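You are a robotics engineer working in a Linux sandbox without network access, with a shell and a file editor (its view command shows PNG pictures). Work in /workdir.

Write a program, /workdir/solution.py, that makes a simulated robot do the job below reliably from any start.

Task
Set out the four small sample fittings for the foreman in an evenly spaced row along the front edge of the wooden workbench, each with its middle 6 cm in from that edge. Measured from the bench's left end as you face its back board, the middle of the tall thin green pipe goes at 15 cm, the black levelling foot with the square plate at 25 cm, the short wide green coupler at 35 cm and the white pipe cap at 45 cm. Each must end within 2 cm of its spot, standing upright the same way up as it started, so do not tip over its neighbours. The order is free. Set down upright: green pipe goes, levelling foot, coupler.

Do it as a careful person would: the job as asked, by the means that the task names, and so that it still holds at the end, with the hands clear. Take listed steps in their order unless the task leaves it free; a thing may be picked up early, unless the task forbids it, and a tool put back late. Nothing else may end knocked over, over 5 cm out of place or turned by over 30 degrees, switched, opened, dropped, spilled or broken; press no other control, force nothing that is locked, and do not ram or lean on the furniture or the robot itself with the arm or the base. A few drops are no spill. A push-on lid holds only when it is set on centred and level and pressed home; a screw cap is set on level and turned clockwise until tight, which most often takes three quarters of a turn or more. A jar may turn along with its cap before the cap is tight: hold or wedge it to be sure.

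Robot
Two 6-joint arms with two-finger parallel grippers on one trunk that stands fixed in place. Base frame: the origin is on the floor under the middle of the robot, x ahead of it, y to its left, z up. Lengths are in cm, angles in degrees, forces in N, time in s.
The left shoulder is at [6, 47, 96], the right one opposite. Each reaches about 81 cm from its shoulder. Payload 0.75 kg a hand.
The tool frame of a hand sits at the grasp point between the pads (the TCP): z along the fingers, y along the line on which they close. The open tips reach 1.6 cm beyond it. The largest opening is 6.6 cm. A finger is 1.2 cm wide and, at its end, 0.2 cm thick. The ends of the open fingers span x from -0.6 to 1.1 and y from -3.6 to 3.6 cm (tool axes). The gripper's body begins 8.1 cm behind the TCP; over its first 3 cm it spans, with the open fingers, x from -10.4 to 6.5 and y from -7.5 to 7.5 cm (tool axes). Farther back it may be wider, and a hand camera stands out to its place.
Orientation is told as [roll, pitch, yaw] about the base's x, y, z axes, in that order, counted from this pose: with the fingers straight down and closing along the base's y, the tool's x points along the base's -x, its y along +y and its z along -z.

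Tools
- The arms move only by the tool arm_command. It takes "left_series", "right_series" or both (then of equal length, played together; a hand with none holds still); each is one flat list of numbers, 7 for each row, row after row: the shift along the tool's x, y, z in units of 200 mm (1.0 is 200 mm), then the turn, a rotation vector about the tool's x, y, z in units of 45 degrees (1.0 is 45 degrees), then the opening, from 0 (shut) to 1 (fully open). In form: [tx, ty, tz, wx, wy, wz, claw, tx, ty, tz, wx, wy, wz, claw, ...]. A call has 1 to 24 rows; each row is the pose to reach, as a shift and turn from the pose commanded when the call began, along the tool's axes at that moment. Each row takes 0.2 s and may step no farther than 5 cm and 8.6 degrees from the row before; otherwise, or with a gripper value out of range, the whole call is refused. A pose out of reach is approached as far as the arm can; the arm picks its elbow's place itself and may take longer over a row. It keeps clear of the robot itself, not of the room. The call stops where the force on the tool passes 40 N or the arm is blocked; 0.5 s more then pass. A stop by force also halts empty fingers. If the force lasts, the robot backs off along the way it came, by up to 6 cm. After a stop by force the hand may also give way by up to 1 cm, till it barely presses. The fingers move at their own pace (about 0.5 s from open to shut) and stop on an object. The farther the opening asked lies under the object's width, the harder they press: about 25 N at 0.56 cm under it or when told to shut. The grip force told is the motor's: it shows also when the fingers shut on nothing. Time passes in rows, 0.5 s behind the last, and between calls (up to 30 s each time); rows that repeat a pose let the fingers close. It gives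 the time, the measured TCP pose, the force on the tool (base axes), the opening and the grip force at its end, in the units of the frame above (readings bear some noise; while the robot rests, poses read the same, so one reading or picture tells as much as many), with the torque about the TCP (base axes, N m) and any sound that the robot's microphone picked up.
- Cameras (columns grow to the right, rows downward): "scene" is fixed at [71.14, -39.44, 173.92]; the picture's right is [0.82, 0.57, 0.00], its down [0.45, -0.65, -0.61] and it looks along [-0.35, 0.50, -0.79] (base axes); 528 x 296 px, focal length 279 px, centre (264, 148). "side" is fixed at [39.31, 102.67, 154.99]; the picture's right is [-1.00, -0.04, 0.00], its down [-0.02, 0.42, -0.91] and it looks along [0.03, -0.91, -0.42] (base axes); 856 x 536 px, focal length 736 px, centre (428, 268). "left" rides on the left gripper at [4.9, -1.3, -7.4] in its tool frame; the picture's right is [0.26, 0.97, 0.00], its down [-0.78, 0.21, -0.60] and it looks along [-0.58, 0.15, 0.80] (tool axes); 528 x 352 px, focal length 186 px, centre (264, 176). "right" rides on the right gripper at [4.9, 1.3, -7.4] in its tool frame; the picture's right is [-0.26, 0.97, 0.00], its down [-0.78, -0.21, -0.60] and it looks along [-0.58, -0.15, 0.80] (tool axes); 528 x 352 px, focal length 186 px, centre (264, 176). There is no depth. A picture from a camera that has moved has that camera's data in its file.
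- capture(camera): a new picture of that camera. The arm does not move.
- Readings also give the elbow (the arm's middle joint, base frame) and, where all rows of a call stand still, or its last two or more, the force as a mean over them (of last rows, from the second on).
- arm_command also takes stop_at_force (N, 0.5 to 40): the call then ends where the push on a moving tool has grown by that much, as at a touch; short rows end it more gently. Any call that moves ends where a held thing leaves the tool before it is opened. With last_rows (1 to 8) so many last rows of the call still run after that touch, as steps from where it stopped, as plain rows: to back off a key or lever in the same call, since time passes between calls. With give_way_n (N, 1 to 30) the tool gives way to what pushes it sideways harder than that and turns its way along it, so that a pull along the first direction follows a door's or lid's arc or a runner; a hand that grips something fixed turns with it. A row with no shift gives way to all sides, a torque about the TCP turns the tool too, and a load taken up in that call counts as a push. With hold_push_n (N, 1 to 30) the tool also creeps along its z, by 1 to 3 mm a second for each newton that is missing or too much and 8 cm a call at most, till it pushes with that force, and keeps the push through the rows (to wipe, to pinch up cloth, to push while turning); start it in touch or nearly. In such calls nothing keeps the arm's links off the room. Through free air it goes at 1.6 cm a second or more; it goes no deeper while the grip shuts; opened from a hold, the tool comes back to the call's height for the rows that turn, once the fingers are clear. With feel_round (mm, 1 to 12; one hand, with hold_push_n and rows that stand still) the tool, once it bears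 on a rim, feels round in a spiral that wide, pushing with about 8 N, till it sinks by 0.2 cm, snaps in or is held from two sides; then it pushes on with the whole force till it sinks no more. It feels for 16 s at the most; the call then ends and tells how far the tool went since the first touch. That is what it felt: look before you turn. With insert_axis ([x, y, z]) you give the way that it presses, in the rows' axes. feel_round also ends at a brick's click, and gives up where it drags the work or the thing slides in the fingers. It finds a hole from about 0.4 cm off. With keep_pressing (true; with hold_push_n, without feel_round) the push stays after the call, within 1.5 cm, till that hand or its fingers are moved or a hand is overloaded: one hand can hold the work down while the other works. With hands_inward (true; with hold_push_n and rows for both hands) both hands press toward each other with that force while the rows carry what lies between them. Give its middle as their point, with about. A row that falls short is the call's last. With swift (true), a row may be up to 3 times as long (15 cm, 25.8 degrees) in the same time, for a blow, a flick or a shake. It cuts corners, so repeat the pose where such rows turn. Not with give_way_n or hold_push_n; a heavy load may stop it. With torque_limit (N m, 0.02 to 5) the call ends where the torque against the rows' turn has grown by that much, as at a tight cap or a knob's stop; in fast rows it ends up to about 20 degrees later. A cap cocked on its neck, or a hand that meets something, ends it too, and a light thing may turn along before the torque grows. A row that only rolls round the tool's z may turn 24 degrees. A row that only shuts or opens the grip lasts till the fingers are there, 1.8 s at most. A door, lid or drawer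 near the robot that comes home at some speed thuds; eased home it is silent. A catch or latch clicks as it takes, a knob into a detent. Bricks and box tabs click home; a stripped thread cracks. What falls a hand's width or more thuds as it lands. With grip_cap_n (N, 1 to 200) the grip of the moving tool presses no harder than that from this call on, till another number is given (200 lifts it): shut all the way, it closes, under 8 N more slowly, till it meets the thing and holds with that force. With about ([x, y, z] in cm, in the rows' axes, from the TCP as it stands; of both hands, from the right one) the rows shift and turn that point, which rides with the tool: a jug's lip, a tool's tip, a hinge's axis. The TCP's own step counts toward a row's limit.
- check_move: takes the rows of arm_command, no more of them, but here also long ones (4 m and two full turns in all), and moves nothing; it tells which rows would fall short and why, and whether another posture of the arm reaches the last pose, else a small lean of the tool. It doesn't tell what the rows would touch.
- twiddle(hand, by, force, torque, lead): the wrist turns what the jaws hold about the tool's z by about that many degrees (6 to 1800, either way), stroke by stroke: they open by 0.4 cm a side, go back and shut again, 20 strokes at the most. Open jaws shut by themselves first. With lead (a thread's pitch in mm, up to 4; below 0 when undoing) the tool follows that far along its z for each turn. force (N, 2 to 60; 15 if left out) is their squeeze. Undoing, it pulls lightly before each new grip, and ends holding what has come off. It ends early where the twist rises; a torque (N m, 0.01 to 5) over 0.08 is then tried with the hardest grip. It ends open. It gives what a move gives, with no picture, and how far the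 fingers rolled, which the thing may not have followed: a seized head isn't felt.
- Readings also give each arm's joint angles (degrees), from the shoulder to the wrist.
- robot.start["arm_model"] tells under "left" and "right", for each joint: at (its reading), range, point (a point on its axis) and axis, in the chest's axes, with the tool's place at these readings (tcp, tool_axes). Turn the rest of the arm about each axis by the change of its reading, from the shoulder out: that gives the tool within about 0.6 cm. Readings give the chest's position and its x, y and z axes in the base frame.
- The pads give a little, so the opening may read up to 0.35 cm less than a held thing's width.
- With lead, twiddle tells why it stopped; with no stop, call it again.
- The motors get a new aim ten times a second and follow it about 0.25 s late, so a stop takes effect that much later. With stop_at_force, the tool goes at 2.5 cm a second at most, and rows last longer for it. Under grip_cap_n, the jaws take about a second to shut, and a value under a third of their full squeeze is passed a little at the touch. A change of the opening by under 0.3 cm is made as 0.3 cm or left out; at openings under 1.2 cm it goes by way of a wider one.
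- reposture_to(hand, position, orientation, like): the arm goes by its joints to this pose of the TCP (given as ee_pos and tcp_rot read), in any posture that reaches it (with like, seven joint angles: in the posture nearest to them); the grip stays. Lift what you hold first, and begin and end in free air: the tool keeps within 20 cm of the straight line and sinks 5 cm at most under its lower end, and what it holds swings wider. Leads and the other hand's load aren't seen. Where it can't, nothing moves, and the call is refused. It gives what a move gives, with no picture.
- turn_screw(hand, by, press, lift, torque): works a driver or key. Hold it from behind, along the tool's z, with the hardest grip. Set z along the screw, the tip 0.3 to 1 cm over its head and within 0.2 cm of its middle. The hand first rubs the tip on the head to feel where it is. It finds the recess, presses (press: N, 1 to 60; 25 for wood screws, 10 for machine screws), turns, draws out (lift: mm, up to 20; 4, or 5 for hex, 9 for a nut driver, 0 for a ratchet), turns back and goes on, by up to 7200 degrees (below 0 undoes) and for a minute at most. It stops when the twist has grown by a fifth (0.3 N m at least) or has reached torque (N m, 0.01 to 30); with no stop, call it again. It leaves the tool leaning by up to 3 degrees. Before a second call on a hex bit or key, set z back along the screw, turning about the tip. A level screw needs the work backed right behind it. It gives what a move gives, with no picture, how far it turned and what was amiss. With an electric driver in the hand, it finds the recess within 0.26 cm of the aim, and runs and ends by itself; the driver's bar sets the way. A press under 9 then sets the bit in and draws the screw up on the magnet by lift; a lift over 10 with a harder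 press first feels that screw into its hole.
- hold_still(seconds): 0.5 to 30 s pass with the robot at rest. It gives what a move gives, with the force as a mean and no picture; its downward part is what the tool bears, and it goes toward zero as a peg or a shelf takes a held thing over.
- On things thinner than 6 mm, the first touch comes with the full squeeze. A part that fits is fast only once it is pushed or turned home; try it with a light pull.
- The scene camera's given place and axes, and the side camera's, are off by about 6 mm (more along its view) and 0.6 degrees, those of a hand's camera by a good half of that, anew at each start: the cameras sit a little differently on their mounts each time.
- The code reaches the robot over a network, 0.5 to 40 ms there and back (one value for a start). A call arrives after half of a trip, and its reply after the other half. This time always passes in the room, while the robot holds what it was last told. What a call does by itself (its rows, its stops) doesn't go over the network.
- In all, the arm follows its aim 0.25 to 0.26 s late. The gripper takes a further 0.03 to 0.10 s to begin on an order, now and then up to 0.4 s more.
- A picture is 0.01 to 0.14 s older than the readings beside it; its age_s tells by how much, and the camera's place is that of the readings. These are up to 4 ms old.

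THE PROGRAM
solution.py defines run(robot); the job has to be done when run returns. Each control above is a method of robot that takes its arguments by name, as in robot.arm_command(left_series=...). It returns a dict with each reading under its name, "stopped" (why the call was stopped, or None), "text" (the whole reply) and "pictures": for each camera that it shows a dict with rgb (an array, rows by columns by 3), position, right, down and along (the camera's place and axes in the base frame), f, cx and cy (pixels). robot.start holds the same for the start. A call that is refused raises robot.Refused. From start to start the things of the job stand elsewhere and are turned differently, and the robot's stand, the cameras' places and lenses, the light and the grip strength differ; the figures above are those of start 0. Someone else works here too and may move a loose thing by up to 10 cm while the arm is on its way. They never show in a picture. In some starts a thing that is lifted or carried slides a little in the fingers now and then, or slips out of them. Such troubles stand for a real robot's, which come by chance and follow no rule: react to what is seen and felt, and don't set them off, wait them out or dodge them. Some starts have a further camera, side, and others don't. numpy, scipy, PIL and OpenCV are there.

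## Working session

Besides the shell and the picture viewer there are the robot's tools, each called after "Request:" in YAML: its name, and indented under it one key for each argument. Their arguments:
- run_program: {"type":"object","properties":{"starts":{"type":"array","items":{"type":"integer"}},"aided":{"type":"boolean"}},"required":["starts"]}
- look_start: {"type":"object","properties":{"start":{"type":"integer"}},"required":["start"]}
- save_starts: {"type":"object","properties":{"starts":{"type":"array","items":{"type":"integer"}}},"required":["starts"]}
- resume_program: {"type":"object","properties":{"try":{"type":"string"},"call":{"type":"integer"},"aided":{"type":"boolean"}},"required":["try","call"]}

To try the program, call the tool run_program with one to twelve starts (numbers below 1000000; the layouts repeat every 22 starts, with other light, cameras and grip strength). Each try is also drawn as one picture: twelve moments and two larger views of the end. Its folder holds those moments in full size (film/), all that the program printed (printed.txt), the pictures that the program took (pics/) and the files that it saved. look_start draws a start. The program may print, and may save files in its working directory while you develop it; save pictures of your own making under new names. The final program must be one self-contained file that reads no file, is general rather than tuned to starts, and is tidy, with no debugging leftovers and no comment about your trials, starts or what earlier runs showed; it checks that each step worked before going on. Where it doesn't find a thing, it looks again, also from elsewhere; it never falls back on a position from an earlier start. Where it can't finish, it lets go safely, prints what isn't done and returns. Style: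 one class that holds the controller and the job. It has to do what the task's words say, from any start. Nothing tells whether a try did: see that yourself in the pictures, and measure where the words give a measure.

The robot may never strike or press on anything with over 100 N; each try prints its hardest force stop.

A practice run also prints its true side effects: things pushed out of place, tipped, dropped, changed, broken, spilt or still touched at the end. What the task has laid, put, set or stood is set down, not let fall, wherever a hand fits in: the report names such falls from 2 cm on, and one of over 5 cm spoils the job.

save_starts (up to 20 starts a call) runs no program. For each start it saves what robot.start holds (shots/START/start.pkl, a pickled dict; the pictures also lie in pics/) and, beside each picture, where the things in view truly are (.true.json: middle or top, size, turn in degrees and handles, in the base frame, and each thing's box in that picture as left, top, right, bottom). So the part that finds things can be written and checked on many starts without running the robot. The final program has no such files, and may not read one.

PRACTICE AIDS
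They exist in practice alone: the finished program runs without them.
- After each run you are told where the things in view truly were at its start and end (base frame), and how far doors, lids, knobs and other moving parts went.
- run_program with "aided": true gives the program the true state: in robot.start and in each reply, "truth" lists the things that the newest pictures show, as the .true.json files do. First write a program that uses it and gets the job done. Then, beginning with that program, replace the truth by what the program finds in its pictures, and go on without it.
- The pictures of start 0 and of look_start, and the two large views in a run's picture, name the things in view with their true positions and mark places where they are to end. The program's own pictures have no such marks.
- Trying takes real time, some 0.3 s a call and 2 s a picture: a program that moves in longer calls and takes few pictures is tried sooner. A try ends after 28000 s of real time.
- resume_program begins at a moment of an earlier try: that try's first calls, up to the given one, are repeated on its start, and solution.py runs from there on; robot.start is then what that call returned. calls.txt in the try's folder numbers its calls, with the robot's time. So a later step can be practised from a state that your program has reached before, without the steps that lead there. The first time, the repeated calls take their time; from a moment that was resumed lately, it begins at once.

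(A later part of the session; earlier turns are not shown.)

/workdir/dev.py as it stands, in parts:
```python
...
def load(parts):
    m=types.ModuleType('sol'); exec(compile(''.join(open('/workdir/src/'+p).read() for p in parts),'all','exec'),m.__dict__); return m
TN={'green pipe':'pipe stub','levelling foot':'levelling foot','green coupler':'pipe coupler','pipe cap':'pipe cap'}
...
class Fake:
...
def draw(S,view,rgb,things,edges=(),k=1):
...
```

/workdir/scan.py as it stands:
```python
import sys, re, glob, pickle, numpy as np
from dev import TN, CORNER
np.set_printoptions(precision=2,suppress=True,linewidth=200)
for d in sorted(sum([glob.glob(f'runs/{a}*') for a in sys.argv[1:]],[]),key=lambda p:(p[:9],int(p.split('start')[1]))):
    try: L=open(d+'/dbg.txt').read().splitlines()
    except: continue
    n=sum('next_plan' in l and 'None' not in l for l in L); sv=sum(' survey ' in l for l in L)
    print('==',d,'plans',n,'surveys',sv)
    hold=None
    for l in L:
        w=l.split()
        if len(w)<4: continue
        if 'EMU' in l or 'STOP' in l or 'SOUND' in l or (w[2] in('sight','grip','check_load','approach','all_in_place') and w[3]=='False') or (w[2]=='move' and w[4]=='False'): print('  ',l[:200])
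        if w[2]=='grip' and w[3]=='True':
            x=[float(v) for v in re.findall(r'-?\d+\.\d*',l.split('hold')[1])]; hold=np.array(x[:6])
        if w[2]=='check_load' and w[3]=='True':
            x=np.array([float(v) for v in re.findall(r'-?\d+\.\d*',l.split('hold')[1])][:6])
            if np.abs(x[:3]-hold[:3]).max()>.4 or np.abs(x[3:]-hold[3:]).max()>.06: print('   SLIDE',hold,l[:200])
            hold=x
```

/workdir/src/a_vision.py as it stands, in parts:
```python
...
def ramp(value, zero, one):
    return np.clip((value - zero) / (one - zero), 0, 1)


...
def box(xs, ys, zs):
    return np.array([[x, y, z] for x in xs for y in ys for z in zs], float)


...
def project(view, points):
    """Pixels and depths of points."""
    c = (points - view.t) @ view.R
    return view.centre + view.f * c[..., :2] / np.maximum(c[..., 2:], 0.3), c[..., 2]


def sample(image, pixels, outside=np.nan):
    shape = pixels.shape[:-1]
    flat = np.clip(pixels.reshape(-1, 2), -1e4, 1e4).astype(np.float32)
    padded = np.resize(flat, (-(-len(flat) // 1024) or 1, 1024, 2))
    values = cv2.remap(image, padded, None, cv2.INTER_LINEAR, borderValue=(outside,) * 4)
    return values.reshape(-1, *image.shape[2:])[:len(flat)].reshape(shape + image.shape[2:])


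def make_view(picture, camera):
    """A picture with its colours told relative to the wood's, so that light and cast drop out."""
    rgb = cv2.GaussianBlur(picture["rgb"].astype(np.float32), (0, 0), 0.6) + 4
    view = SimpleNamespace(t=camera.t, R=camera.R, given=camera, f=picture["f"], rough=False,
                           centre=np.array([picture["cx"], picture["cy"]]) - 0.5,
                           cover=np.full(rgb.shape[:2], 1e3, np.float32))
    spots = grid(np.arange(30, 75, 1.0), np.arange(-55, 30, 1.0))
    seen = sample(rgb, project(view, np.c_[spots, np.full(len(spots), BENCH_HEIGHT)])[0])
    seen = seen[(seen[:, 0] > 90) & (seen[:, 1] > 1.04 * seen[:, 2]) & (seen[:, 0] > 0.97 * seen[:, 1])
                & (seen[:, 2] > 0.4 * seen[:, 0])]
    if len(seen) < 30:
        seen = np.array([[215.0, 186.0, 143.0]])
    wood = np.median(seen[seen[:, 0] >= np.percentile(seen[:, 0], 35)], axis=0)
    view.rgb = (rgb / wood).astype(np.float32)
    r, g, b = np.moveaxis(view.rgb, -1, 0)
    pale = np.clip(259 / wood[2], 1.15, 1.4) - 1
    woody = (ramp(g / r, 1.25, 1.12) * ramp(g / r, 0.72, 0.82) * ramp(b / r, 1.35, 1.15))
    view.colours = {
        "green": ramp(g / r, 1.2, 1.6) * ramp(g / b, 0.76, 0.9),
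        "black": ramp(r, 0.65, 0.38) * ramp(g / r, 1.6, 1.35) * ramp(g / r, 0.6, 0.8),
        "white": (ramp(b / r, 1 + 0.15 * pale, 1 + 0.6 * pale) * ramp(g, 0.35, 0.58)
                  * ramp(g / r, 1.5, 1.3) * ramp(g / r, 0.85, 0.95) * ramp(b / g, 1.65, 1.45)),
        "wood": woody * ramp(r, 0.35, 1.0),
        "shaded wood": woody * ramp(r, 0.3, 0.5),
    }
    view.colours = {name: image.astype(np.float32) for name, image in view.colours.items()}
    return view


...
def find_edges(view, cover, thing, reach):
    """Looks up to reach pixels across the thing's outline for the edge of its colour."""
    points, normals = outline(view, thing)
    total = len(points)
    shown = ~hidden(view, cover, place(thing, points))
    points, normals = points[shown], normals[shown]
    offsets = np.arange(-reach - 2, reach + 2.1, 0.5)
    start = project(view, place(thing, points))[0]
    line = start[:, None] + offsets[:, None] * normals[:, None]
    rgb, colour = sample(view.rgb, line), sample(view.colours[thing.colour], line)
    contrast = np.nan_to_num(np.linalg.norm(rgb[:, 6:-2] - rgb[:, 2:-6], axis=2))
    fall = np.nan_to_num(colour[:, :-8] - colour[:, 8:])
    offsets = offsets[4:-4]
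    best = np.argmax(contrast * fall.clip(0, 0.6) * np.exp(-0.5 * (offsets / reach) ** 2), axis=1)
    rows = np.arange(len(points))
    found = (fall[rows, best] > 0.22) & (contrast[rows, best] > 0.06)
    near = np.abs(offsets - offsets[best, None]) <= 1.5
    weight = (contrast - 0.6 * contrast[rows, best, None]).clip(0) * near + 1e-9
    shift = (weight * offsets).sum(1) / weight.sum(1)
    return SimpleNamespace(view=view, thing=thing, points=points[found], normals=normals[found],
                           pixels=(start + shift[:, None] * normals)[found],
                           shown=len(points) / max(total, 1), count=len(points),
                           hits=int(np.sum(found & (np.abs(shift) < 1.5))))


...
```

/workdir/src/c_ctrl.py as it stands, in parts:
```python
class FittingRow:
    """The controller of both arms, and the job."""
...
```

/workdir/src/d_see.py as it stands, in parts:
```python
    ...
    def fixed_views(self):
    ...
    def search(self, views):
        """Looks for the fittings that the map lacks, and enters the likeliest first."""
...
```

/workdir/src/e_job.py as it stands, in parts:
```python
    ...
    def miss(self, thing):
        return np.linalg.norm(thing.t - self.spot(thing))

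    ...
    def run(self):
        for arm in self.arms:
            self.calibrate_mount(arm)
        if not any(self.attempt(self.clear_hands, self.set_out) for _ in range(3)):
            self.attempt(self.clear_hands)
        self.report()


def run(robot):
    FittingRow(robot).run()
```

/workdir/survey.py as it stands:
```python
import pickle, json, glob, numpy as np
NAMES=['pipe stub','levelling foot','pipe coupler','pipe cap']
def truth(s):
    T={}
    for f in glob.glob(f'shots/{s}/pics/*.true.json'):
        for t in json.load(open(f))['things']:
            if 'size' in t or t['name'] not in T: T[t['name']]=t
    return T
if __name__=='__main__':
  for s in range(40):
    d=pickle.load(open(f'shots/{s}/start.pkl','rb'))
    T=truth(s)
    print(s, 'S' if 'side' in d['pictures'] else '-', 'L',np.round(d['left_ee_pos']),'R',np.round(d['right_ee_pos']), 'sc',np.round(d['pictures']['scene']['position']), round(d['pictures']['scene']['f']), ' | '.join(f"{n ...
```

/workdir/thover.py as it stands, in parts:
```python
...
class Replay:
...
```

```bash
cd /workdir && python3 scan.py 013 | cut -c1-165 | grep -v "EMU stop" ; grep -B7 -A12 "STOP" runs/013_start10/dbg.txt | cut -c1-330
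```

```text
== runs/013_start1 plans 6 surveys 2
   EMU slip levelling foot 1 7
   SLIDE [ 3.47  0.04  5.7  -0.5  -0.01 -0.87] 35 62s check_load True ('foot', 0.93, 0.82) w 5.19 hold [4.79 0.04 7.71] [-0.5  -0.01 -0.86] base [ 41.25 -14.72  90.0
   EMU slip green pipe 6 11
   70 103s move l False to [41.43 -4.45 97.92] err [0.48 0.7  0.16] [0.2 0.1 0.7] F [-15.3, 21.9, -0.5] w 2.32
   SLIDE [ 2.77  0.08  5.   -0.47 -0.01 -0.88] 71 103s check_load True ('pipe', 0.98, 0.76) w 2.32 hold [4.69 0.23 6.21] [-0.58 -0.03 -0.82] base [41.54 -2.81 90.36]
   EMU slip pipe cap 2 23
   109 148s move r False to [ 41.06 -34.45  94.75] err [12.54  8.26 -0.13] [-0.3 -0.5  4.1] F [16.0, 7.5, -0.8] w 4.12
   109 148s check_load False (' cap', 0.0, 0) w 4.12 hold [ 1.43 -0.04  2.12] [-0.5  -0.   -0.87] base [ 56.88 -24.14  92.  ] true [[57.9, -24.3, 91.8], 0]
   112 153s sight False (' cap', 0.04, 1.0) shift [ 0.3  -0.53  0.01] twist [-1.   1.1  2. ] at [ 53.61 -26.35] true [57.9, -24.3, 91.8]
   EMU slip green coupler 9 31
   SLIDE [ 1.51 -0.08  2.39 -0.53 -0.   -0.85] 133 184s check_load True ('pler', 0.85, 0.85) w 3.13 hold [ 2.26 -0.03  5.31] [-0.47 -0.01 -0.88] base [ 42.13 -24.18 
== runs/013_start2 plans 7 surveys 2
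   EMU slip levelling foot 2 8
   34 64s check_load False (' cap', 0.8, 1.0) w 4.47 hold [ 3.56 -0.01  5.71] [-0.5  -0.   -0.87] base [ 43.96 -15.89  92.05] true [[41.7, -15.6, 93.7], 0]
   34 64s check_load False (' cap', 0.8, 1.0) w 4.47 hold [ 3.56 -0.01  5.71] [-0.5  -0.   -0.87] base [ 43.96 -15.89  92.05] true [[41.7, -15.6, 93.7], 0]
   37 68s sight False ('foot', 0.01, 0.84) shift [-0.39 -0.26  0.65] twist [-1.6 -2.3  1.6] at [ 40.79 -10.63] true [41.7, -15.6, 93.7]
   SLIDE [ 2.97 -0.    4.9  -0.5   0.   -0.86] 55 94s check_load True ('pipe', 0.96, 0.65) w 2.32 hold [ 3.34 -0.    5.52] [-0.49  0.   -0.87] base [42.96  2.83 91.3
   EMU slip green coupler 1 30
   129 177s move r False to [ 41.05 -20.36  95.2 ] err [ 10.1  -17.48  -0.02] [ -0.   -0.2 -16.6] F [14.8, 1.6, 0.8] w 3.14
   SLIDE [ 1.56 -0.03  2.56 -0.52 -0.   -0.85] 130 177s check_load True ('pler', 0.89, 0.81) w 3.14 hold [ 2.37 -0.03  4.57] [-0.51 -0.   -0.86] base [ 51.4  -37.78 
   EMU slip pipe cap 3 18
   200 260s move r False to [ 41.07 -30.36  94.6 ] err [9.38 0.68 0.13] [ 0.1 -0.3 -4.2] F [11.2, 3.5, -4.7] w 4.05
   200 260s check_load False ('foot', 1.0, 1.0) w 4.05 hold [ 1.31 -0.08  2.01] [-0.5   0.   -0.87] base [ 55.58 -30.08  92.17] true [[53.9, -28.7, 91.8], 0]
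   203 264s sight False (' cap', 0.42, 1.0) shift [-0.28 -0.41  0.63] twist [-0.6 -3.1  1.8] at [ 52.94 -29.46] true [53.9, -28.7, 91.8]
== runs/013_start3 plans 9 surveys 2
   EMU slip levelling foot 10 17
   32 STOP time_s: 60.0
   32 60s move r False to [ 41.36 -10.    98.9 ] err [ 0.03 -0.2   0.34] [ 0.3 -0.5 -0.5] F [-2.9, -3.9, -3.0] w 4.57
   32 60s check_load False ('pler', 1.0, 0.56) w 4.57 hold [ 3.57 -0.03  5.68] [-0.5  -0.   -0.87] base [ 54.47 -13.71  91.67] true [[39.6, -10.8, 93.7], 0]
   77 122s all_in_place False [('foot', 1.0, 0.92), ('pipe', 1.0, 1.0), (' cap', 0.0, 0), ('pler', 1.0, 0.62)]
   77 122s approach False
   SLIDE [ 1.48 -0.    2.19 -0.5   0.   -0.87] 129 184s check_load True ('pler', 0.26, 0.72) w 3.17 hold [ 1.74 -0.    1.65] [-0.46  0.   -0.89] base [ 48.15 -38.12 
   EMU slip green coupler 10 24
   131 190s check_load False ('pler', 0.0, 0) w 2.52 hold [ 1.74 -0.    1.65] [-0.46  0.   -0.89] base [ 48.15 -38.12  92.36] true [[40.3, -23.5, 92.1], 0]
   131 190s check_load False ('pler', 0.0, 0) w 2.52 hold [ 1.74 -0.    1.65] [-0.46  0.   -0.89] base [ 48.15 -38.12  92.36] true [[40.3, -23.5, 92.1], 0]
   134 195s sight False ('pler', 0.23, 1.0) shift [-0.08  0.2   0.9 ] twist [ 0.  -6.1  2.1] at [ 40.46 -23.34] true [40.3, -23.5, 92.1]
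   EMU slip pipe cap 2 17
   187 263s check_load False ('pler', 1.0, 0.65) w 4.14 hold [ 1.41 -0.    2.04] [-0.51  0.   -0.86] base [ 55.07 -27.73  91.92] true [[52.4, -24.6, 91.8], 0]
   187 263s check_load False ('pler', 1.0, 0.65) w 4.14 hold [ 1.41 -0.    2.04] [-0.51  0.   -0.86] base [ 55.07 -27.73  91.92] true [[52.4, -24.6, 91.8], 0]
   190 268s sight False (' cap', 0.0, 1.0) shift [ 0.75 -1.84  0.4 ] twist [ 6.8 -1.5  1.8] at [ 41.2  -30.09] true [52.4, -24.6, 91.8]
   201 285s approach False
== runs/013_start5 plans 10 surveys 2
   EMU slip levelling foot 1 6
   32 56s check_load False ('pipe', 0.91, 1.0) w 4.54 hold [ 3.52 -0.05  5.66] [-0.5   0.   -0.86] base [45.78 -8.41 91.7 ] true [[44.4, -7.6, 93.7], 0]
   32 56s check_load False ('pipe', 0.91, 1.0) w 4.54 hold [ 3.52 -0.05  5.66] [-0.5   0.   -0.86] base [45.78 -8.41 91.7 ] true [[44.4, -7.6, 93.7], 0]
   35 62s sight False ('foot', 0.08, 1.0) shift [-0.42  0.99  0.59] twist [ 2.7 -4.5 -0.6] at [42.14 -9.89] true [44.4, -7.6, 93.7]
   EMU slip green pipe 9 24
   SLIDE [ 3.32  0.03  4.61 -0.56 -0.   -0.83] 94 135s check_load True ('pipe', 0.95, 0.71) w 2.31 hold [3.59 0.11 6.66] [-0.58 -0.01 -0.82] base [42.09 -0.62 90.16]
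   EMU slip green coupler 15 26
   129 178s move r False to [ 41.26 -20.03  95.16] err [ 1.94 -5.28  0.24] [-0.4 -0.6 -3.3] F [-12.4, -7.0, -0.9] w 2.38
   129 178s check_load False ('foot', 1.0, 1.0) w 2.38 hold [ 1.54 -0.02  2.53] [-0.5  -0.   -0.86] base [ 50.84 -37.39  91.7 ] true [[41.8, -25.0, 92.2], 1]
   173 235s sight False (' cap', 0.39, 1.0) shift [-0.41  0.72  0.84] twist [ 2.6 -4.7 -1.4] at [ 54.18 -28.09] true [52.0, -28.4, 91.8]
   173 235s approach False
   178 246s sight False (' cap', 0.41, 1.0) shift [-0.41  0.72  0.84] twist [ 2.6 -4.7 -1.4] at [ 54.2  -28.05] true [52.0, -28.4, 91.8]
   178 246s approach False
   183 256s sight False (' cap', 0.39, 1.0) shift [-0.41  0.72  0.84] twist [ 2.6 -4.7 -1.4] at [ 54.18 -28.  ] true [52.0, -28.4, 91.8]
   183 256s approach False
   EMU slip pipe cap 7 14
   202 283s move r False to [ 41.23 -30.03  94.6 ] err [1.92 0.32 0.12] [ 0.1 -0.1 -0.9] F [14.8, 5.4, -2.0] w 4.11
   202 283s check_load False (' cap', 0.0, 0) w 4.11 hold [1.74 0.01 1.67] [-0.66  0.   -0.75] base [ 52.13 -28.78  92.13] true [[47.6, -28.3, 91.8], 0]
   205 288s sight False (' cap', 0.04, 1.0) shift [-0.4   0.47  1.09] twist [ 1.3 -4.8 -1.9] at [ 43.56 -29.41] true [47.6, -28.3, 91.8]
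== runs/013_start8 plans 8 surveys 2
   EMU slip green pipe 4 9
   34 60s move l False to [41.36 -0.02 97.83] err [ 0.26  0.43 -0.12] [0.1 0.3 0.8] F [-12.3, 16.7, 0.3] w 1.97
   SLIDE [ 2.94  0.02  4.81 -0.49  0.01 -0.87] 35 60s check_load True ('pipe', 0.95, 0.74) w 1.97 hold [5.16 0.22 5.76] [-0.52 -0.02 -0.86] base [40.78  1.81 90.15] 
   EMU slip levelling foot 1 10
   71 104s check_load False (' cap', 0.68, 1.0) w 4.49 hold [ 3.52 -0.04  5.65] [-0.5   0.   -0.87] base [ 45.39 -17.45  92.13] true [[45.4, -10.4, 93.7], 0]
   71 104s check_load False (' cap', 0.68, 1.0) w 4.49 hold [ 3.52 -0.04  5.65] [-0.5   0.   -0.87] base [ 45.39 -17.45  92.13] true [[45.4, -10.4, 93.7], 0]
   74 108s sight False ('foot', 0.13, 0.73) shift [ 0.21 -0.05  0.28] twist [ 0.6 -0.9 -0.9] at [ 40.89 -11.99] true [45.8, -10.6, 93.7]
   EMU slip pipe cap 8 17
   93 137s check_load False ('foot', 0.84, 1.0) w 4.14 hold [ 1.44 -0.09  1.98] [-0.5  -0.   -0.87] base [ 54.65 -31.55  92.  ] true [[48.3, -28.9, 91.8], 0]
   93 137s check_load False ('foot', 0.84, 1.0) w 4.14 hold [ 1.44 -0.09  1.98] [-0.5  -0.   -0.87] base [ 54.65 -31.55  92.  ] true [[48.3, -28.9, 91.8], 0]
   96 142s sight False (' cap', 0.0, 1.0) shift [-0.21 -0.19  0.35] twist [ 0.7 -1.3 -1.7] at [ 41.31 -30.08] true [48.3, -28.9, 91.8]
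   EMU slip green coupler 15 35
   117 172s move r False to [ 41.25 -20.02  95.22] err [14.21 -2.32  0.24] [ 0.  -0.3 -8.7] F [17.2, 7.8, -0.1] w 3.17
   SLIDE [ 1.63 -0.06  2.55 -0.52 -0.   -0.85] 118 172s check_load True ('pler', 0.71, 0.88) w 3.17 hold [ 1.79 -0.2   5.11] [-0.53  0.01 -0.85] base [ 56.47 -22.03 
== runs/013_start10 plans 6 surveys 2
   EMU slip green coupler 6 14
   SLIDE [ 1.51 -0.06  2.45 -0.52 -0.   -0.85] 32 58s check_load True ('pler', 1.0, 0.82) w 3.13 hold [ 2.57 -0.04  4.52] [-0.51 -0.   -0.86] base [ 41.4  -19.86  90
   EMU slip pipe cap 2 22
   67 101s move r False to [ 40.96 -29.86  94.6 ] err [11.    6.13  0.18] [ 0.2 -0.2  1.6] F [15.9, 9.1, -0.1] w 4.12
   67 101s check_load False ('pipe', 0.94, 1.0) w 4.12 hold [ 1.21 -0.03  2.03] [-0.48  0.   -0.88] base [ 55.56 -20.71  92.19] true [[55.2, -21.0, 91.8], 0]
   74 114s all_in_place False [('foot', 1.0, 0.91), (' cap', 0.0, 0), ('pler', 0.82, 1.0), ('pipe', 0.94, 1.0)]
   SLIDE [ 1.45 -0.03  2.06 -0.5  -0.   -0.86] 92 138s check_load True (' cap', 0.41, 0.79) w 5.02 hold [ 1.6  -0.04  2.51] [-0.43 -0.   -0.9 ] base [ 40.91 -29.83  
   EMU slip levelling foot 1 20
   SLIDE [ 3.72  0.02  5.31 -0.56 -0.   -0.83] 129 185s check_load True ('foot', 0.99, 0.71) w 5.22 hold [5.28 0.05 6.64] [-0.56 -0.   -0.83] base [40.9  -9.15 90.14
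   134 STOP time_s: 188.4
   134 188s move l False to [ 41.41 -10.4   99.36] err [-0.06  0.05 -0.09] [0.2 0.1 0. ] F [-18.1, 28.0, -9.3] w 5.22
   EMU slip green pipe 7 25
   159 227s move l False to [41.18  0.14 97.8 ] err [11.43  2.16 -0.14] [0.  0.4 9.2] F [19.6, -17.9, 1.7] w 2.38
   SLIDE [ 3.59  0.02  4.27 -0.63 -0.01 -0.77] 160 227s check_load True ('pipe', 0.97, 0.72) w 2.38 hold [ 4.18 -0.14  6.36] [-0.58  0.01 -0.82] base [53.09  1.58 90
EMU slip levelling foot 1 20
128 185s move l True to [41.1  -9.86 98.9 ] err [ 0.04  0.15 -0.3 ] [0.7 0.1 0.1] F [-14.0, 23.9, -0.4] w 5.22
129 185s check_load True ('foot', 0.99, 0.71) w 5.22 hold [5.28 0.05 6.64] [-0.56 -0.   -0.83] base [40.9  -9.15 90.14] true [[40.4, -9.3, 93.8], 0]
130 185s locate_hand shift [-0.03  0.08  0.08] twist [-1.   0.8 -1. ]
131 186s move l True to [ 41.41 -10.4  100.16] err [-0.19 -0.01 -0.19] [ 0.2  0.4 -0.3] F [-14.1, 22.8, -7.0] w 5.22
132 186s locate_hand shift [-0.07  0.15  0.21] twist [-1.5  0.8 -1. ]
133 187s move l True to [ 41.41 -10.4   99.66] err [ 0.06 -0.07  0.19] [-0.2 -0.4  0.1] F [2.3, -4.9, 6.4] w 5.22
134 STOP time_s: 188.4
left_ee_pos: [41.42, -10.51, 99.06]
left_tcp_rot: [-1.1, -34.9, -59.3]
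left_wrist_force: [-18.1, 28.0, -9.3]
left_wrist_torque: [-0.24, -0.33, -0.02]
left_grip_width: 5.22
left_gripper_force: 31.7
left_joint angles: [57.8, 48.5, 0.0, 33.8, 2.2, 63.0, -2.2]
left_elbow: [20.1, 24.6, 111.39]
right_ee_pos: [19.08, -69.02, 110.66]
right_tcp_rot: [1.7, -4.5, -61.6]
right_wrist_force: [2.3, -4.0, 6.8]
right_wrist_torque: [0.33, 0.22, -0.03]
```

```bash
cd /workdir && python3 - <<'E'
import pickle,numpy as np,glob
st,L,M=pickle.load(open('runs/013_start10/log.pkl','rb')); print(L[133][2]['stopped'])
rows=[]
for d in glob.glob('runs/01[123]*'):
    st,L,M=pickle.load(open(d+'/log.pkl','rb'))
    for nm,k,o in L:
        if nm=='arm_command':
            s=list(k)[0].split('_')[0]; rows.append((abs(o[s+'_joint angles'][3]),np.linalg.norm(o[s+'_wrist_force'])))
A=np.array(rows)
for a,b in((0,30),(30,35),(35,40),(40,45),(45,50),(50,60),(60,80),(80,180)):
    B=A[(A[:,0]>=a)&(A[:,0]<b),1]; print(a,b,len(B),np.percentile(B,[50,90,100]).round(0) if len(B) else '')
E
grep -n " cap" runs/013_start5/dbg.txt | grep -v all_in_place | cut -c1-250 | sed -n '1,4p;9,24p'; echo; awk '$1>=138 && $1<=170' runs/013_start3/dbg.txt | grep -v " move " | cut -c1-220
```

```text
stopped in row 1 (left hand): the force on the tool passed its limit at 40 N (the readings are from after the stop); the commanded pose is now the measured one
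0 30 4 [15. 29. 34.]
30 35 5 [28. 35. 35.]
35 40 41 [31. 34. 36.]
40 45 56 [30. 34. 40.]
45 50 50 [21. 33. 36.]
50 60 134 [23. 29. 33.]
60 80 587 [17. 23. 29.]
80 180 2236 [10. 16. 24.]
3:3 7s search  foot [44.88 -9.49 90.  ] e[-0.82 -1.29]  cap [ 50.79 -30.82  90.  ] e[-1.21 -2.42] pler [ 49.17 -39.71  90.  ] e[-1.33 -2.71] pipe [58.5   6.42 90.  ] e[-0.5  -1.08]
10:15 36s survey bench [35.39 14.99] True  foot [ 10.74 -23.38] e[ 0.34 -0.23]  cap [ 17.12 -43.87] e[ 0.35 -0.54] pler [ 15.64 -52.51] e[ 0.35 -0.58] pipe [24.14 -7.51] e[ 0.5 -0.1]
36:38 69s search bench [35.39 14.99] True   cap [ 17.11 -43.86] e[ 0.34 -0.53] pler [ 15.65 -52.5 ] e[ 0.35 -0.56] pipe [24.18 -7.47] e[ 0.54 -0.06] foot [  9.35 -22.76] e[ 0.26 -0.2 ]
38:38 69s refresh bench [35.39 14.99] True   cap [ 17.11 -43.86] e[ 0.35 -0.53] pler [ 15.65 -52.49] e[ 0.35 -0.56] pipe [24.17 -7.47] e[ 0.53 -0.06] foot [  9.37 -22.84] e[ 0.28 -0.28]
176:170 230s next_plan pipe cap right tilt 30 cost 0.0 stops [array([ 52.36, -28.89,  94.6 ]), array([ 41.23, -30.03,  94.6 ])]
179:173 235s sight False (' cap', 0.39, 1.0) shift [-0.41  0.72  0.84] twist [ 2.6 -4.7 -1.4] at [ 54.18 -28.09] true [52.0, -28.4, 91.8]
183:175 240s search bench [35.39 14.99] True  pler [  6.18 -34.82] e[ 0.35 -0.25] pipe [  6.54 -15.39] e[ 0.47 -0.02] foot [  6.33 -24.89] e[ 0.23 -0.32]  cap [ 16.9 -44.1] e[ 0.14 -0.77]
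185:175 240s refresh bench [35.39 14.99] True  pler [  6.19 -34.81] e[ 0.36 -0.24] pipe [  6.54 -15.39] e[ 0.47 -0.02] foot [  6.33 -24.89] e[ 0.23 -0.32]  cap [ 17.06 -43.93] e[ 0.3 -0.6]
186:175 240s next_plan pipe cap right tilt 30 cost 0.3 stops [array([ 52.3, -29. ,  94.6]), array([ 41.23, -30.03,  94.6 ])]
189:178 246s sight False (' cap', 0.41, 1.0) shift [-0.41  0.72  0.84] twist [ 2.6 -4.7 -1.4] at [ 54.2  -28.05] true [52.0, -28.4, 91.8]
193:180 251s search bench [35.39 14.99] True  pler [  6.19 -34.81] e[ 0.35 -0.25] pipe [  6.54 -15.39] e[ 0.48 -0.02] foot [  6.33 -24.89] e[ 0.23 -0.32]  cap [ 17.3  -43.51] e[ 0.54 -0.18]
195:180 251s refresh bench [35.39 14.99] True  pler [  6.19 -34.81] e[ 0.36 -0.24] pipe [  6.54 -15.39] e[ 0.48 -0.02] foot [  6.33 -24.89] e[ 0.23 -0.32]  cap [ 17.18 -43.7 ] e[ 0.42 -0.37]
196:180 251s next_plan pipe cap right tilt 30 cost 0.6 stops [array([ 52.42, -28.77,  94.6 ]), array([ 41.23, -30.03,  94.6 ])]
199:183 256s sight False (' cap', 0.39, 1.0) shift [-0.41  0.72  0.84] twist [ 2.6 -4.7 -1.4] at [ 54.18 -28.  ] true [52.0, -28.4, 91.8]
203:185 262s search bench [35.39 14.99] True  pler [  6.19 -34.81] e[ 0.36 -0.24] pipe [  6.54 -15.39] e[ 0.48 -0.02] foot [  6.33 -24.89] e[ 0.23 -0.32]  cap [ 16.92 -44.15] e[ 0.15 -0.82]
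205:185 262s refresh bench [35.39 14.99] True  pler [  6.2  -34.81] e[ 0.36 -0.24] pipe [  6.54 -15.39] e[ 0.48 -0.02] foot [  6.33 -24.89] e[ 0.23 -0.32]  cap [ 17.07 -43.93] e[ 0.3 -0.6]
206:185 262s next_plan pipe cap right tilt 40 cost 0.9 stops [array([ 52.3, -29. ,  94.6]), array([ 41.23, -30.03,  94.6 ])]
209:188 267s sight True (' cap', 0.73, 1.0) shift [-0.12  0.3   1.05] twist [ 2.  -4.7 -1.2] at [ 52.34 -28.72] true [52.0, -28.4, 91.8]
211:190 270s sight True (' cap', 0.88, 1.0) shift [-0.39  0.48  1.11] twist [ 1.3 -4.9 -1.9] at [ 52.42 -28.76] true [52.0, -28.4, 91.8]
214:193 272s sight True (' cap', 0.69, 1.0) shift [-0.4   0.47  1.09] twist [ 1.3 -4.8 -1.9] at [ 52.41 -28.9 ] true [52.0, -28.4, 91.8]

138 202s all_in_place True [(' cap', 0.68, 1.0), ('foot', 1.0, 0.79), ('pipe', 0.96, 1.0), (' cap', 0.68, 1.0)]
138 202s search bench [35.41 15.02] True  foot [  6.19 -24.77] e[ 0.44 -0.17] pipe [  6.28 -15.48] e[ 0.36 -0.08]  cap [ 20.25 -43.47] e[ 1.87 -3.4 ] pler [  5.38 -38.8 ] e[ 0.41 -0.29]
138 202s all_in_place True [('foot', 1.0, 0.79), ('pipe', 0.96, 1.0), (' cap', 0.68, 1.0), ('pler', 1.0, 1.0)]
138 202s refresh bench [35.41 15.02] True  foot [  6.19 -24.77] e[ 0.44 -0.17] pipe [  6.28 -15.48] e[ 0.36 -0.08]  cap [ 20.26 -43.5 ] e[ 1.88 -3.43] pler [  5.35 -38.76] e[ 0.38 -0.26]
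138 202s next_plan green coupler right tilt 30 cost 0.3 stops [array([ 40.68, -23.76,  94.9 ]), array([ 41.33, -20.  ,  94.9 ])]
140 208s all_in_place True [('foot', 1.0, 0.79), ('pipe', 0.91, 1.0), (' cap', 0.68, 1.0), ('pler', 1.0, 1.0)]
141 208s sight True ('pler', 1.0, 1.0) shift [-0.04  0.12  0.61] twist [ 2.9 -1.8 -0.4] at [ 40.69 -23.74] true [40.3, -23.5, 92.1]
143 210s sight True ('pler', 0.95, 1.0) shift [-0.02  0.19  0.38] twist [ 2.  -1.7 -0.8] at [ 40.63 -23.74] true [40.3, -23.5, 92.1]
145 212s all_in_place True [('foot', 1.0, 0.79), ('pipe', 0.91, 1.0), (' cap', 0.68, 1.0), ('pler', 1.0, 0.59)]
146 212s sight True ('pler', 0.93, 1.0) shift [-0.05  0.25  0.39] twist [ 1.6 -1.6 -0.8] at [ 40.6  -23.75] true [40.3, -23.5, 92.1]
149 216s approach True
150 218s grip True w 3.2 f 20.8 hold (array([ 1.56, -0.  ,  2.38]), array([-0.5 ,  0.  , -0.86]))
152 220s check_load True ('pler', 0.4, 0.79) w 3.2 hold [ 1.55 -0.02  2.56] [-0.51  0.   -0.86] base [ 40.44 -23.48  91.84] true [[40.0, -23.3, 94.1], 0]
153 220s all_in_place True [('foot', 1.0, 0.79), ('pipe', 0.91, 1.0), (' cap', 0.68, 1.0), ('pler', 0.0, 0)]
155 221s check_load True ('pler', 0.35, 0.79) w 3.2 hold [ 1.55 -0.01  2.56] [-0.52 -0.   -0.86] base [ 41.29 -20.19  92.41] true [[40.9, -19.9, 94.7], 0]
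156 221s locate_hand shift [-0.52 -0.41  1.3 ] twist [ 3.5 -1.  -0.9]
158 223s locate_hand shift [-0.18 -0.43  1.04] twist [ 2.7 -1.  -1.5]
168 235s sight True ('pler', 0.82, 1.0) shift [-0.35 -0.29  1.16] twist [ 2.9 -1.5 -1.4] at [ 41.69 -19.53] true [41.1, -18.8, 92.1]
```

```bash
cd /workdir && cat > tsight.py <<'E'
from dev import *
import os,copy as cp,glob
from thover import Replay
from multiprocessing import Pool
def one(d):
    d=os.path.abspath(d); src=open(d+'/solution.py').read(); st,L,M=pickle.load(open(d+'/log.pkl','rb'))
    os.makedirs('/tmp/rp%d'%os.getpid(),exist_ok=True); cwd=os.getcwd(); os.chdir('/tmp/rp%d'%os.getpid())
    S=types.ModuleType('s'); exec(src,S.__dict__); R=Replay(st,L); out=[]; sg=S.FittingRow.sight
    def sight(self,arm,thing,first=False):
        rec=dict(run=d[-14:],n=R.n+1,first=first,name=thing.name,things=cp.deepcopy(self.things),thing=cp.deepcopy(thing),bench=cp.deepcopy(self.bench),arm=cp.deepcopy(arm),reading={k:v for k,v in self.reading.items() if k not in('pictures','truth')},pic=L[R.n][2]['pictures'][arm.side])
        r=sg(self,arm,thing,first=first); rec.update(ok=r,sup=S._last[-1],after=thing.t.copy(),shift=arm.shift.copy(),twist=arm.twist.copy()); out.append(rec); return r
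    S.FittingRow.sight=sight; S.FittingRow.report=lambda s:None; S.pickle=types.SimpleNamespace(dump=lambda *a:None); S.run(R); os.chdir(cwd); return out
if __name__=='__main__':
    A=sum(Pool(2).map(one,sorted(sum([glob.glob(f'runs/{a}*') for a in sys.argv[1:]],[]))),[]); pickle.dump(A,open('v/sights.pkl','wb'))
    for n in TN:
        s=np.array([a['sup'][1] for a in A if a['name']==n and a['ok']]); print(n,len(s),np.percentile(s,[0,5,25,50]))
E
time OMP_NUM_THREADS=1 python3 tsight.py 011 012 013 | tail -5
cat > tsight2.py <<'E'
from dev import *
import copy as cp
S=load(['a_vision.py','b_arm.py','c_ctrl.py','d_see.py','e_job.py'])
A=pickle.load(open('v/sights.pkl','rb')); st=pickle.load(open('shots/0/start.pkl','rb'))
def redo(a):
    F=Fake(st); j=S.FittingRow(F); a=cp.deepcopy(a); j.things=a['things']; j.bench=a['bench']; j.reading=a['reading']; arm=a['arm']; F.pics[arm.side]=a['pic']
    hv=j.hand_view; box=[]
    j.hand_view=lambda *x,**k:(box.append(hv(*x,**k)),box[-1])[1]
    t=j.things[a['name']]; things=list(j.things.values()); r=j.sight(arm,t,first=a['first']); v=box[0]
    return r,v,t,things,j,arm
if __name__=='__main__':
    sel=[a for a in A if a['name']=='pipe cap' and a['sup'][1]>.2]; sel.sort(key=lambda a:a['sup'][1]); ims=[]; seen=set()
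    for a in sel:
        if (a['run'],a['first']) in seen: continue
        seen.add((a['run'],a['first'])); r,v,t,things,j,arm=redo(a); print(a['run'],a['n'],a['first'],a['sup'],r)
        ims.append(np.hstack([draw(S,v,a['pic']['rgb'],things+[j.bench]),cv2.cvtColor((v.colours['white']*255).astype('u1'),8)]))
        if len(ims)==3: break
    cv2.imwrite('v/m3.png',np.vstack(ims))
E
python3 tsight2.py
```

```text
32 STOP stopped in row 17 (right hand): the held thing left the tool; the commanded pose is now th
green pipe 115 [0.64 0.9  0.94 0.95]
levelling foot 109 [0.74 0.92 0.98 0.99]
green coupler 111 [0.62 0.84 0.93 0.99]
pipe cap 118 [0.55 0.6  0.71 0.78]
uns/013_start5 173 True (' cap', 0.39, 1.0) False
uns/013_start2 203 False (' cap', 0.42, 1.0) False
uns/013_start1 95 False (' cap', 0.55, 1.0) True
real	1m51.462s
user	3m27.971s
sys	0m3.680s
```

View /workdir/v/m3.png

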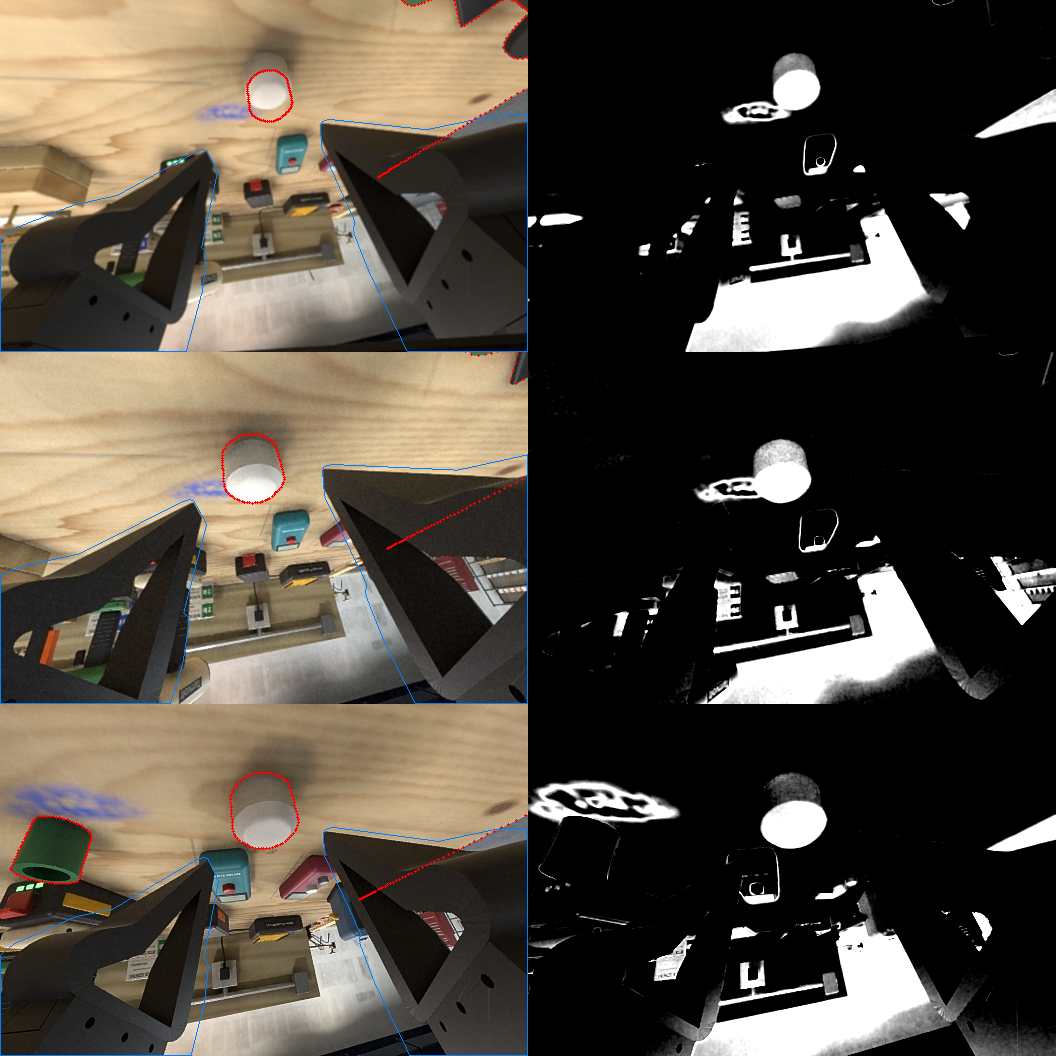

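```bash
cd /workdir && cat > tsight3.py <<'E'
import sys; from dev import *
import tsight2 as T
from multiprocessing import Pool
base=''.join(open('src/'+p).read() for p in['a_vision.py','b_arm.py','c_ctrl.py','d_see.py','e_job.py'])
W='ramp(b / r, 1 + 0.15 * pale, 1 + 0.6 * pale)'; G='ramp(g, 0.35, 0.58)'
C='    fall = np.nan_to_num(colour[:, :-8] - colour[:, 8:])\n'
add=lambda k:(C,C+f'    contrast += {k} * np.nan_to_num(colour[:, 2:-6] - colour[:, 6:-2]).clip(0)\n')
V={'base':[], 'sat.4':[(W,'ramp(b / r, 1 + 0.12 * pale, 1 + 0.4 * pale)')],
   'sat.4 g':[(W,'ramp(b / r, 1 + 0.12 * pale, 1 + 0.4 * pale)'),(G,'ramp(g, 0.3, 0.48)')],
   'add.15':[add(.15)], 'sat.4 g add.15':[(W,'ramp(b / r, 1 + 0.12 * pale, 1 + 0.4 * pale)'),(G,'ramp(g, 0.3, 0.48)'),add(.15)],
   'sat.45 g add.3':[(W,'ramp(b / r, 1 + 0.15 * pale, 1 + 0.45 * pale)'),(G,'ramp(g, 0.3, 0.48)'),add(.3)]}
def test(name):
    src=base
    for a,b in V[name]: assert a in src; src=src.replace(a,b)
    S=types.ModuleType('s'); exec(src,S.__dict__); T.S=S; sup=S.support; last=[]; S.support=lambda e,t:(last.append(sup(e,t)),last[-1])[1]
    R={}
    for i,a in enumerate(T.A):
        if a['sup'][1]<.3 or (a['name']!='pipe cap' and i%4): continue
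        r,v,t,_,j,arm=T.redo(a); R.setdefault(a['name'],[]).append((last[-1][0],r,np.linalg.norm((t.t-arm.shift)-(a['after']-a['shift'])) if a['ok'] else 0))
    return name+'\n'+'\n'.join(f"   {n} sup {np.percentile(np.array(x)[:,0],[0,5,25,50])} fails {sum(not y[1] for y in x)} change {np.percentile(np.array(x)[:,2],[50,95,100])}" for n,x in sorted(R.items()))
if __name__=='__main__': print('\n'.join(Pool(2).map(test,V)))
E
time OMP_NUM_THREADS=1 python3 tsight3.py
```

```text
base
   green coupler sup [0.62 0.84 0.95 1.  ] fails 0 change [0. 0. 0.]
   green pipe sup [0.86 0.89 0.94 0.96] fails 0 change [0. 0. 0.]
   levelling foot sup [0.9  0.93 0.99 0.99] fails 0 change [0. 0. 0.]
   pipe cap sup [0.39 0.56 0.7  0.78] fails 4 change [0. 0. 0.]
sat.4
   green coupler sup [0.64 0.75 0.94 1.  ] fails 0 change [0.   0.04 0.54]
   green pipe sup [0.89 0.92 0.94 0.96] fails 0 change [0.   0.03 0.21]
   levelling foot sup [0.9  0.95 0.99 0.99] fails 0 change [0.   0.   0.24]
   pipe cap sup [0.42 0.7  0.78 0.81] fails 1 change [0.01 0.04 0.88]
sat.4 g
   green coupler sup [0.64 0.84 0.97 1.  ] fails 0 change [0.   0.04 0.14]
   green pipe sup [0.89 0.91 0.94 0.96] fails 0 change [0.   0.04 0.21]
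   levelling foot sup [0.9  0.95 0.99 0.99] fails 0 change [0.   0.   0.24]
   pipe cap sup [0.42 0.71 0.78 0.81] fails 1 change [0.01 0.04 0.88]
add.15
   green coupler sup [0.61 0.88 0.99 1.  ] fails 0 change [0.08 0.26 0.32]
   green pipe sup [0.86 0.91 0.95 0.96] fails 0 change [0.03 0.17 0.26]
   levelling foot sup [0.9  0.93 0.99 1.  ] fails 0 change [0.01 0.02 0.04]
   pipe cap sup [0.34 0.62 0.74 0.82] fails 4 change [0.03 0.09 0.24]
sat.4 g add.15
   green coupler sup [0.65 0.81 0.98 1.  ] fails 0 change [0.07 0.23 0.49]
   green pipe sup [0.9  0.91 0.95 0.95] fails 0 change [0.03 0.23 0.3 ]
   levelling foot sup [0.9  0.95 0.99 1.  ] fails 0 change [0.02 0.04 0.24]
   pipe cap sup [0.49 0.79 0.84 0.88] fails 0 change [0.03 0.11 1.11]
sat.45 g add.3
   green coupler sup [0.64 0.84 0.97 1.  ] fails 0 change [0.16 0.43 0.67]
   green pipe sup [0.72 0.88 0.95 0.97] fails 0 change [0.07 0.32 0.38]
   levelling foot sup [0.9  0.95 0.98 1.  ] fails 0 change [0.03 0.06 0.23]
   pipe cap sup [0.35 0.76 0.82 0.86] fails 1 change [0.04 0.13 1.1 ]
real	0m33.530s
user	1m4.154s
sys	0m0.800s
```

```bash
cd /workdir && cat > tsearch.py <<'E'
from dev import *
import glob, tsight3 as T3
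from survey import truth
from multiprocessing import Pool
W,G=T3.W,T3.G
sat=[(W,'ramp(b / r, 1 + 0.12 * pale, 1 + 0.4 * pale)'),(G,'ramp(g, 0.3, 0.48)')]
ch=('    return view\n','    view.rgb = np.dstack([view.rgb, 0.15 * view.colours["white"]])\n    return view\n')
V={'base':[],'sat':sat,'sat ch':sat+[ch]}
def test(name):
    src=T3.base
    for a,b in V[name]: assert src.count(a)==1,a; src=src.replace(a,b)
    S=types.ModuleType('s'); exec(src,S.__dict__); out=name
    for cams in (['scene'],['scene','side']):
        bad=[];miss=[];E=[]
        for d in sorted(glob.glob('runs/01[123]*')+glob.glob('runs/00[89]*')):
            s=int(d.split('start')[1]); Tt={**truth(s%22+22),**truth(s%22)}; st,L,M=pickle.load(open(d+'/log.pkl','rb')); F=Fake(st); j=S.FittingRow(F)
            n=next(i for i,x in enumerate(L) if x[0]=='capture'); j.reading=L[n-1][2]
            for x in L[n:n+2]:
                if x[0]=='capture': F.pics.update(x[2]['pictures'])
            if 'side' in cams and L[n+1][0]!='capture': continue
            j.cameras={c:j.cameras[c] for c in cams}; j.search(j.fixed_views())
            e={n:t.t[:2]-Tt[TN[n]]['centre'][:2] for n,t in j.things.items()}; med=np.median(list(e.values()),axis=0)
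            for n in TN:
                if n not in e: miss.append((s,n[-4:]))
                elif np.linalg.norm(e[n]-med)>2: bad.append((s,n[-4:],(e[n]-med).round(1).tolist()))
                elif n=='pipe cap': E.append(np.linalg.norm(e[n]-med))
        out+=f'\n  {cams} cap err {np.percentile(E,[50,90])} bad {bad} missing {miss}'
    return out
if __name__=='__main__':
    T3.V.update(V); print(T3.test('sat ch')); print('\n'.join(Pool(2).map(test,V,1)))
E
time OMP_NUM_THREADS=1 python3 tsearch.py
```

```text
Traceback (most recent call last):
  File "/workdir/tsearch.py", line 30, in <module>
    T3.V.update(V); print(T3.test('sat ch')); print('\n'.join(Pool(2).map(test,V,1)))
                          ~~~~~~~^^^^^^^^^^
  File "/workdir/tsight3.py", line 15, in test
    S=types.ModuleType('s'); exec(src,S.__dict__); T.S=S; sup=S.support; last=[]; S.support=lambda e,t:(last.append(sup(e,t)),last[-1])[1]
                             ~~~~^^^^^^^^^^^^^^^^
  File "<string>", line 797
SyntaxError: 'return' outside function

real	0m0.658s
user	0m0.397s
sys	0m0.256s
```

```bash
cd /workdir && python3 - <<'E'
s=open('tsearch.py').read()
s=s.replace("""ch=('    return view\\n','    view.rgb = np.dstack([view.rgb, 0.15 * view.colours["white"]])\\n    return view\\n')""","""K='in view.colours.items()}\\n'; ch=(K,K+'    view.rgb = np.dstack([view.rgb, 0.15 * view.colours["white"]])\\n')""")
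open('tsearch.py','w').write(s)
E
time OMP_NUM_THREADS=1 python3 tsearch.py
```

```text
sat ch
   green coupler sup [0.66 0.85 0.95 1.  ] fails 0 change [0.02 0.12 0.24]
   green pipe sup [0.9  0.91 0.94 0.96] fails 0 change [0.01 0.16 0.27]
   levelling foot sup [0.9  0.95 0.99 0.99] fails 0 change [0.   0.02 0.22]
   pipe cap sup [0.06 0.79 0.84 0.87] fails 1 change [0.03 0.08 1.04]
base
  ['scene'] cap err [0.17 0.57] bad [] missing [(1101, 'pler')]
  ['scene', 'side'] cap err [0.13 0.29] bad [] missing []
sat
  ['scene'] cap err [0.17 0.38] bad [(8, ' cap', [1.5, 1.3]), (21, ' cap', [27.9, -29.1])] missing [(1101, 'pler')]
  ['scene', 'side'] cap err [0.1  0.24] bad [] missing []
sat ch
  ['scene'] cap err [0.17 0.4 ] bad [(21, ' cap', [27.7, -28.9])] missing [(1101, 'pler')]
  ['scene', 'side'] cap err [0.1  0.25] bad [] missing []
real	2m43.699s
user	3m54.441s
sys	0m5.110s
```

```bash
cd /workdir && cat > tsearch2.py <<'E'
import tsearch as TS, tsight3 as T3
from multiprocessing import Pool
C='sample(view.colours[thing.colour], line)\n'
gain=lambda k:(C,C+f'    if thing.colour == "white":\n        colour = np.minimum({k} * colour, 1)\n')
sq=(C,C+f'    if thing.colour == "white":\n        colour = 1 - (1 - colour) ** 2.5\n')
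V={'gain2':[gain(2)],'gain2 ch':[gain(2),TS.ch],'gain1.6 ch':[gain(1.6),TS.ch],'gain2.5':[gain(2.5)]}
TS.V.update(V); T3.V.update(V)
def both(n): return T3.test(n).split('\n')[-1]+'\n'+TS.test(n)
if __name__=='__main__': print('\n'.join(Pool(2).map(both,V,1)))
E
time OMP_NUM_THREADS=1 python3 tsearch2.py
```

```text
   pipe cap sup [0.1  0.7  0.75 0.8 ] fails 2 change [0.01 0.03 2.61]
gain2
  ['scene'] cap err [0.15 0.43] bad [(8, ' cap', [1.8, 1.6]), (3, ' cap', [1.7, -2.5]), (8, ' cap', [1.8, 1.6])] missing [(1101, 'pler')]
  ['scene', 'side'] cap err [0.11 0.24] bad [] missing [(1102, ' cap')]
   pipe cap sup [0.12 0.74 0.79 0.84] fails 1 change [0.02 0.07 0.58]
gain2 ch
  ['scene'] cap err [0.2  0.56] bad [(3, ' cap', [1.7, -2.5]), (8, ' cap', [1.5, 1.4]), (3, ' cap', [1.7, -2.5]), (8, ' cap', [1.5, 1.3])] missing [(1101, 'pler')]
  ['scene', 'side'] cap err [0.08 0.32] bad [] missing []
   pipe cap sup [0.09 0.7  0.78 0.82] fails 1 change [0.02 0.07 0.57]
gain1.6 ch
  ['scene'] cap err [0.25 0.49] bad [(8, ' cap', [1.7, 1.5]), (8, ' cap', [1.7, 1.5])] missing [(1101, 'pler')]
  ['scene', 'side'] cap err [0.09 0.23] bad [] missing []
   pipe cap sup [0.03 0.7  0.75 0.81] fails 2 change [0.01 0.04 2.97]
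gain2.5
  ['scene'] cap err [0.17 0.47] bad [(8, ' cap', [1.8, 1.6])] missing [(1101, 'pler')]
  ['scene', 'side'] cap err [0.14 0.3 ] bad [] missing [(1102, ' cap')]
real	2m58.741s
user	5m45.112s
sys	0m3.032s
```

```bash
cd /workdir && cat > tcrop.py <<'E'
from dev import *
from survey import truth
S=load(['a_vision.py','b_arm.py','c_ctrl.py','d_see.py','e_job.py']); ims=[]
for d in ['runs/013_start3','runs/013_start8','runs/009_start21','runs/011_start1102']:
    s=int(d.split('start')[1]); Tt={**truth(s%22+22),**truth(s%22)}; st,L,M=pickle.load(open(d+'/log.pkl','rb')); F=Fake(st); j=S.FittingRow(F)
    n=next(i for i,x in enumerate(L) if x[0]=='capture'); j.reading=L[n-1][2]; F.pics.update(L[n][2]['pictures']); j.cameras.pop('side'); v=j.fixed_views()[0]
    u=S.project(v,np.array(Tt['pipe cap']['centre']))[0].astype(int); c=lambda im:cv2.resize(im[u[1]-24:u[1]+24,u[0]-24:u[0]+24],None,fx=5,fy=5,interpolation=0)
    ims.append(np.vstack([c(F.pics['scene']['rgb'][:,:,::-1]),c(cv2.cvtColor((v.colours['white']*255).astype('u1'),8))]))
cv2.imwrite('v/m4.png',np.hstack(ims))
E
python3 tcrop.py
```

```text
(no output)
```

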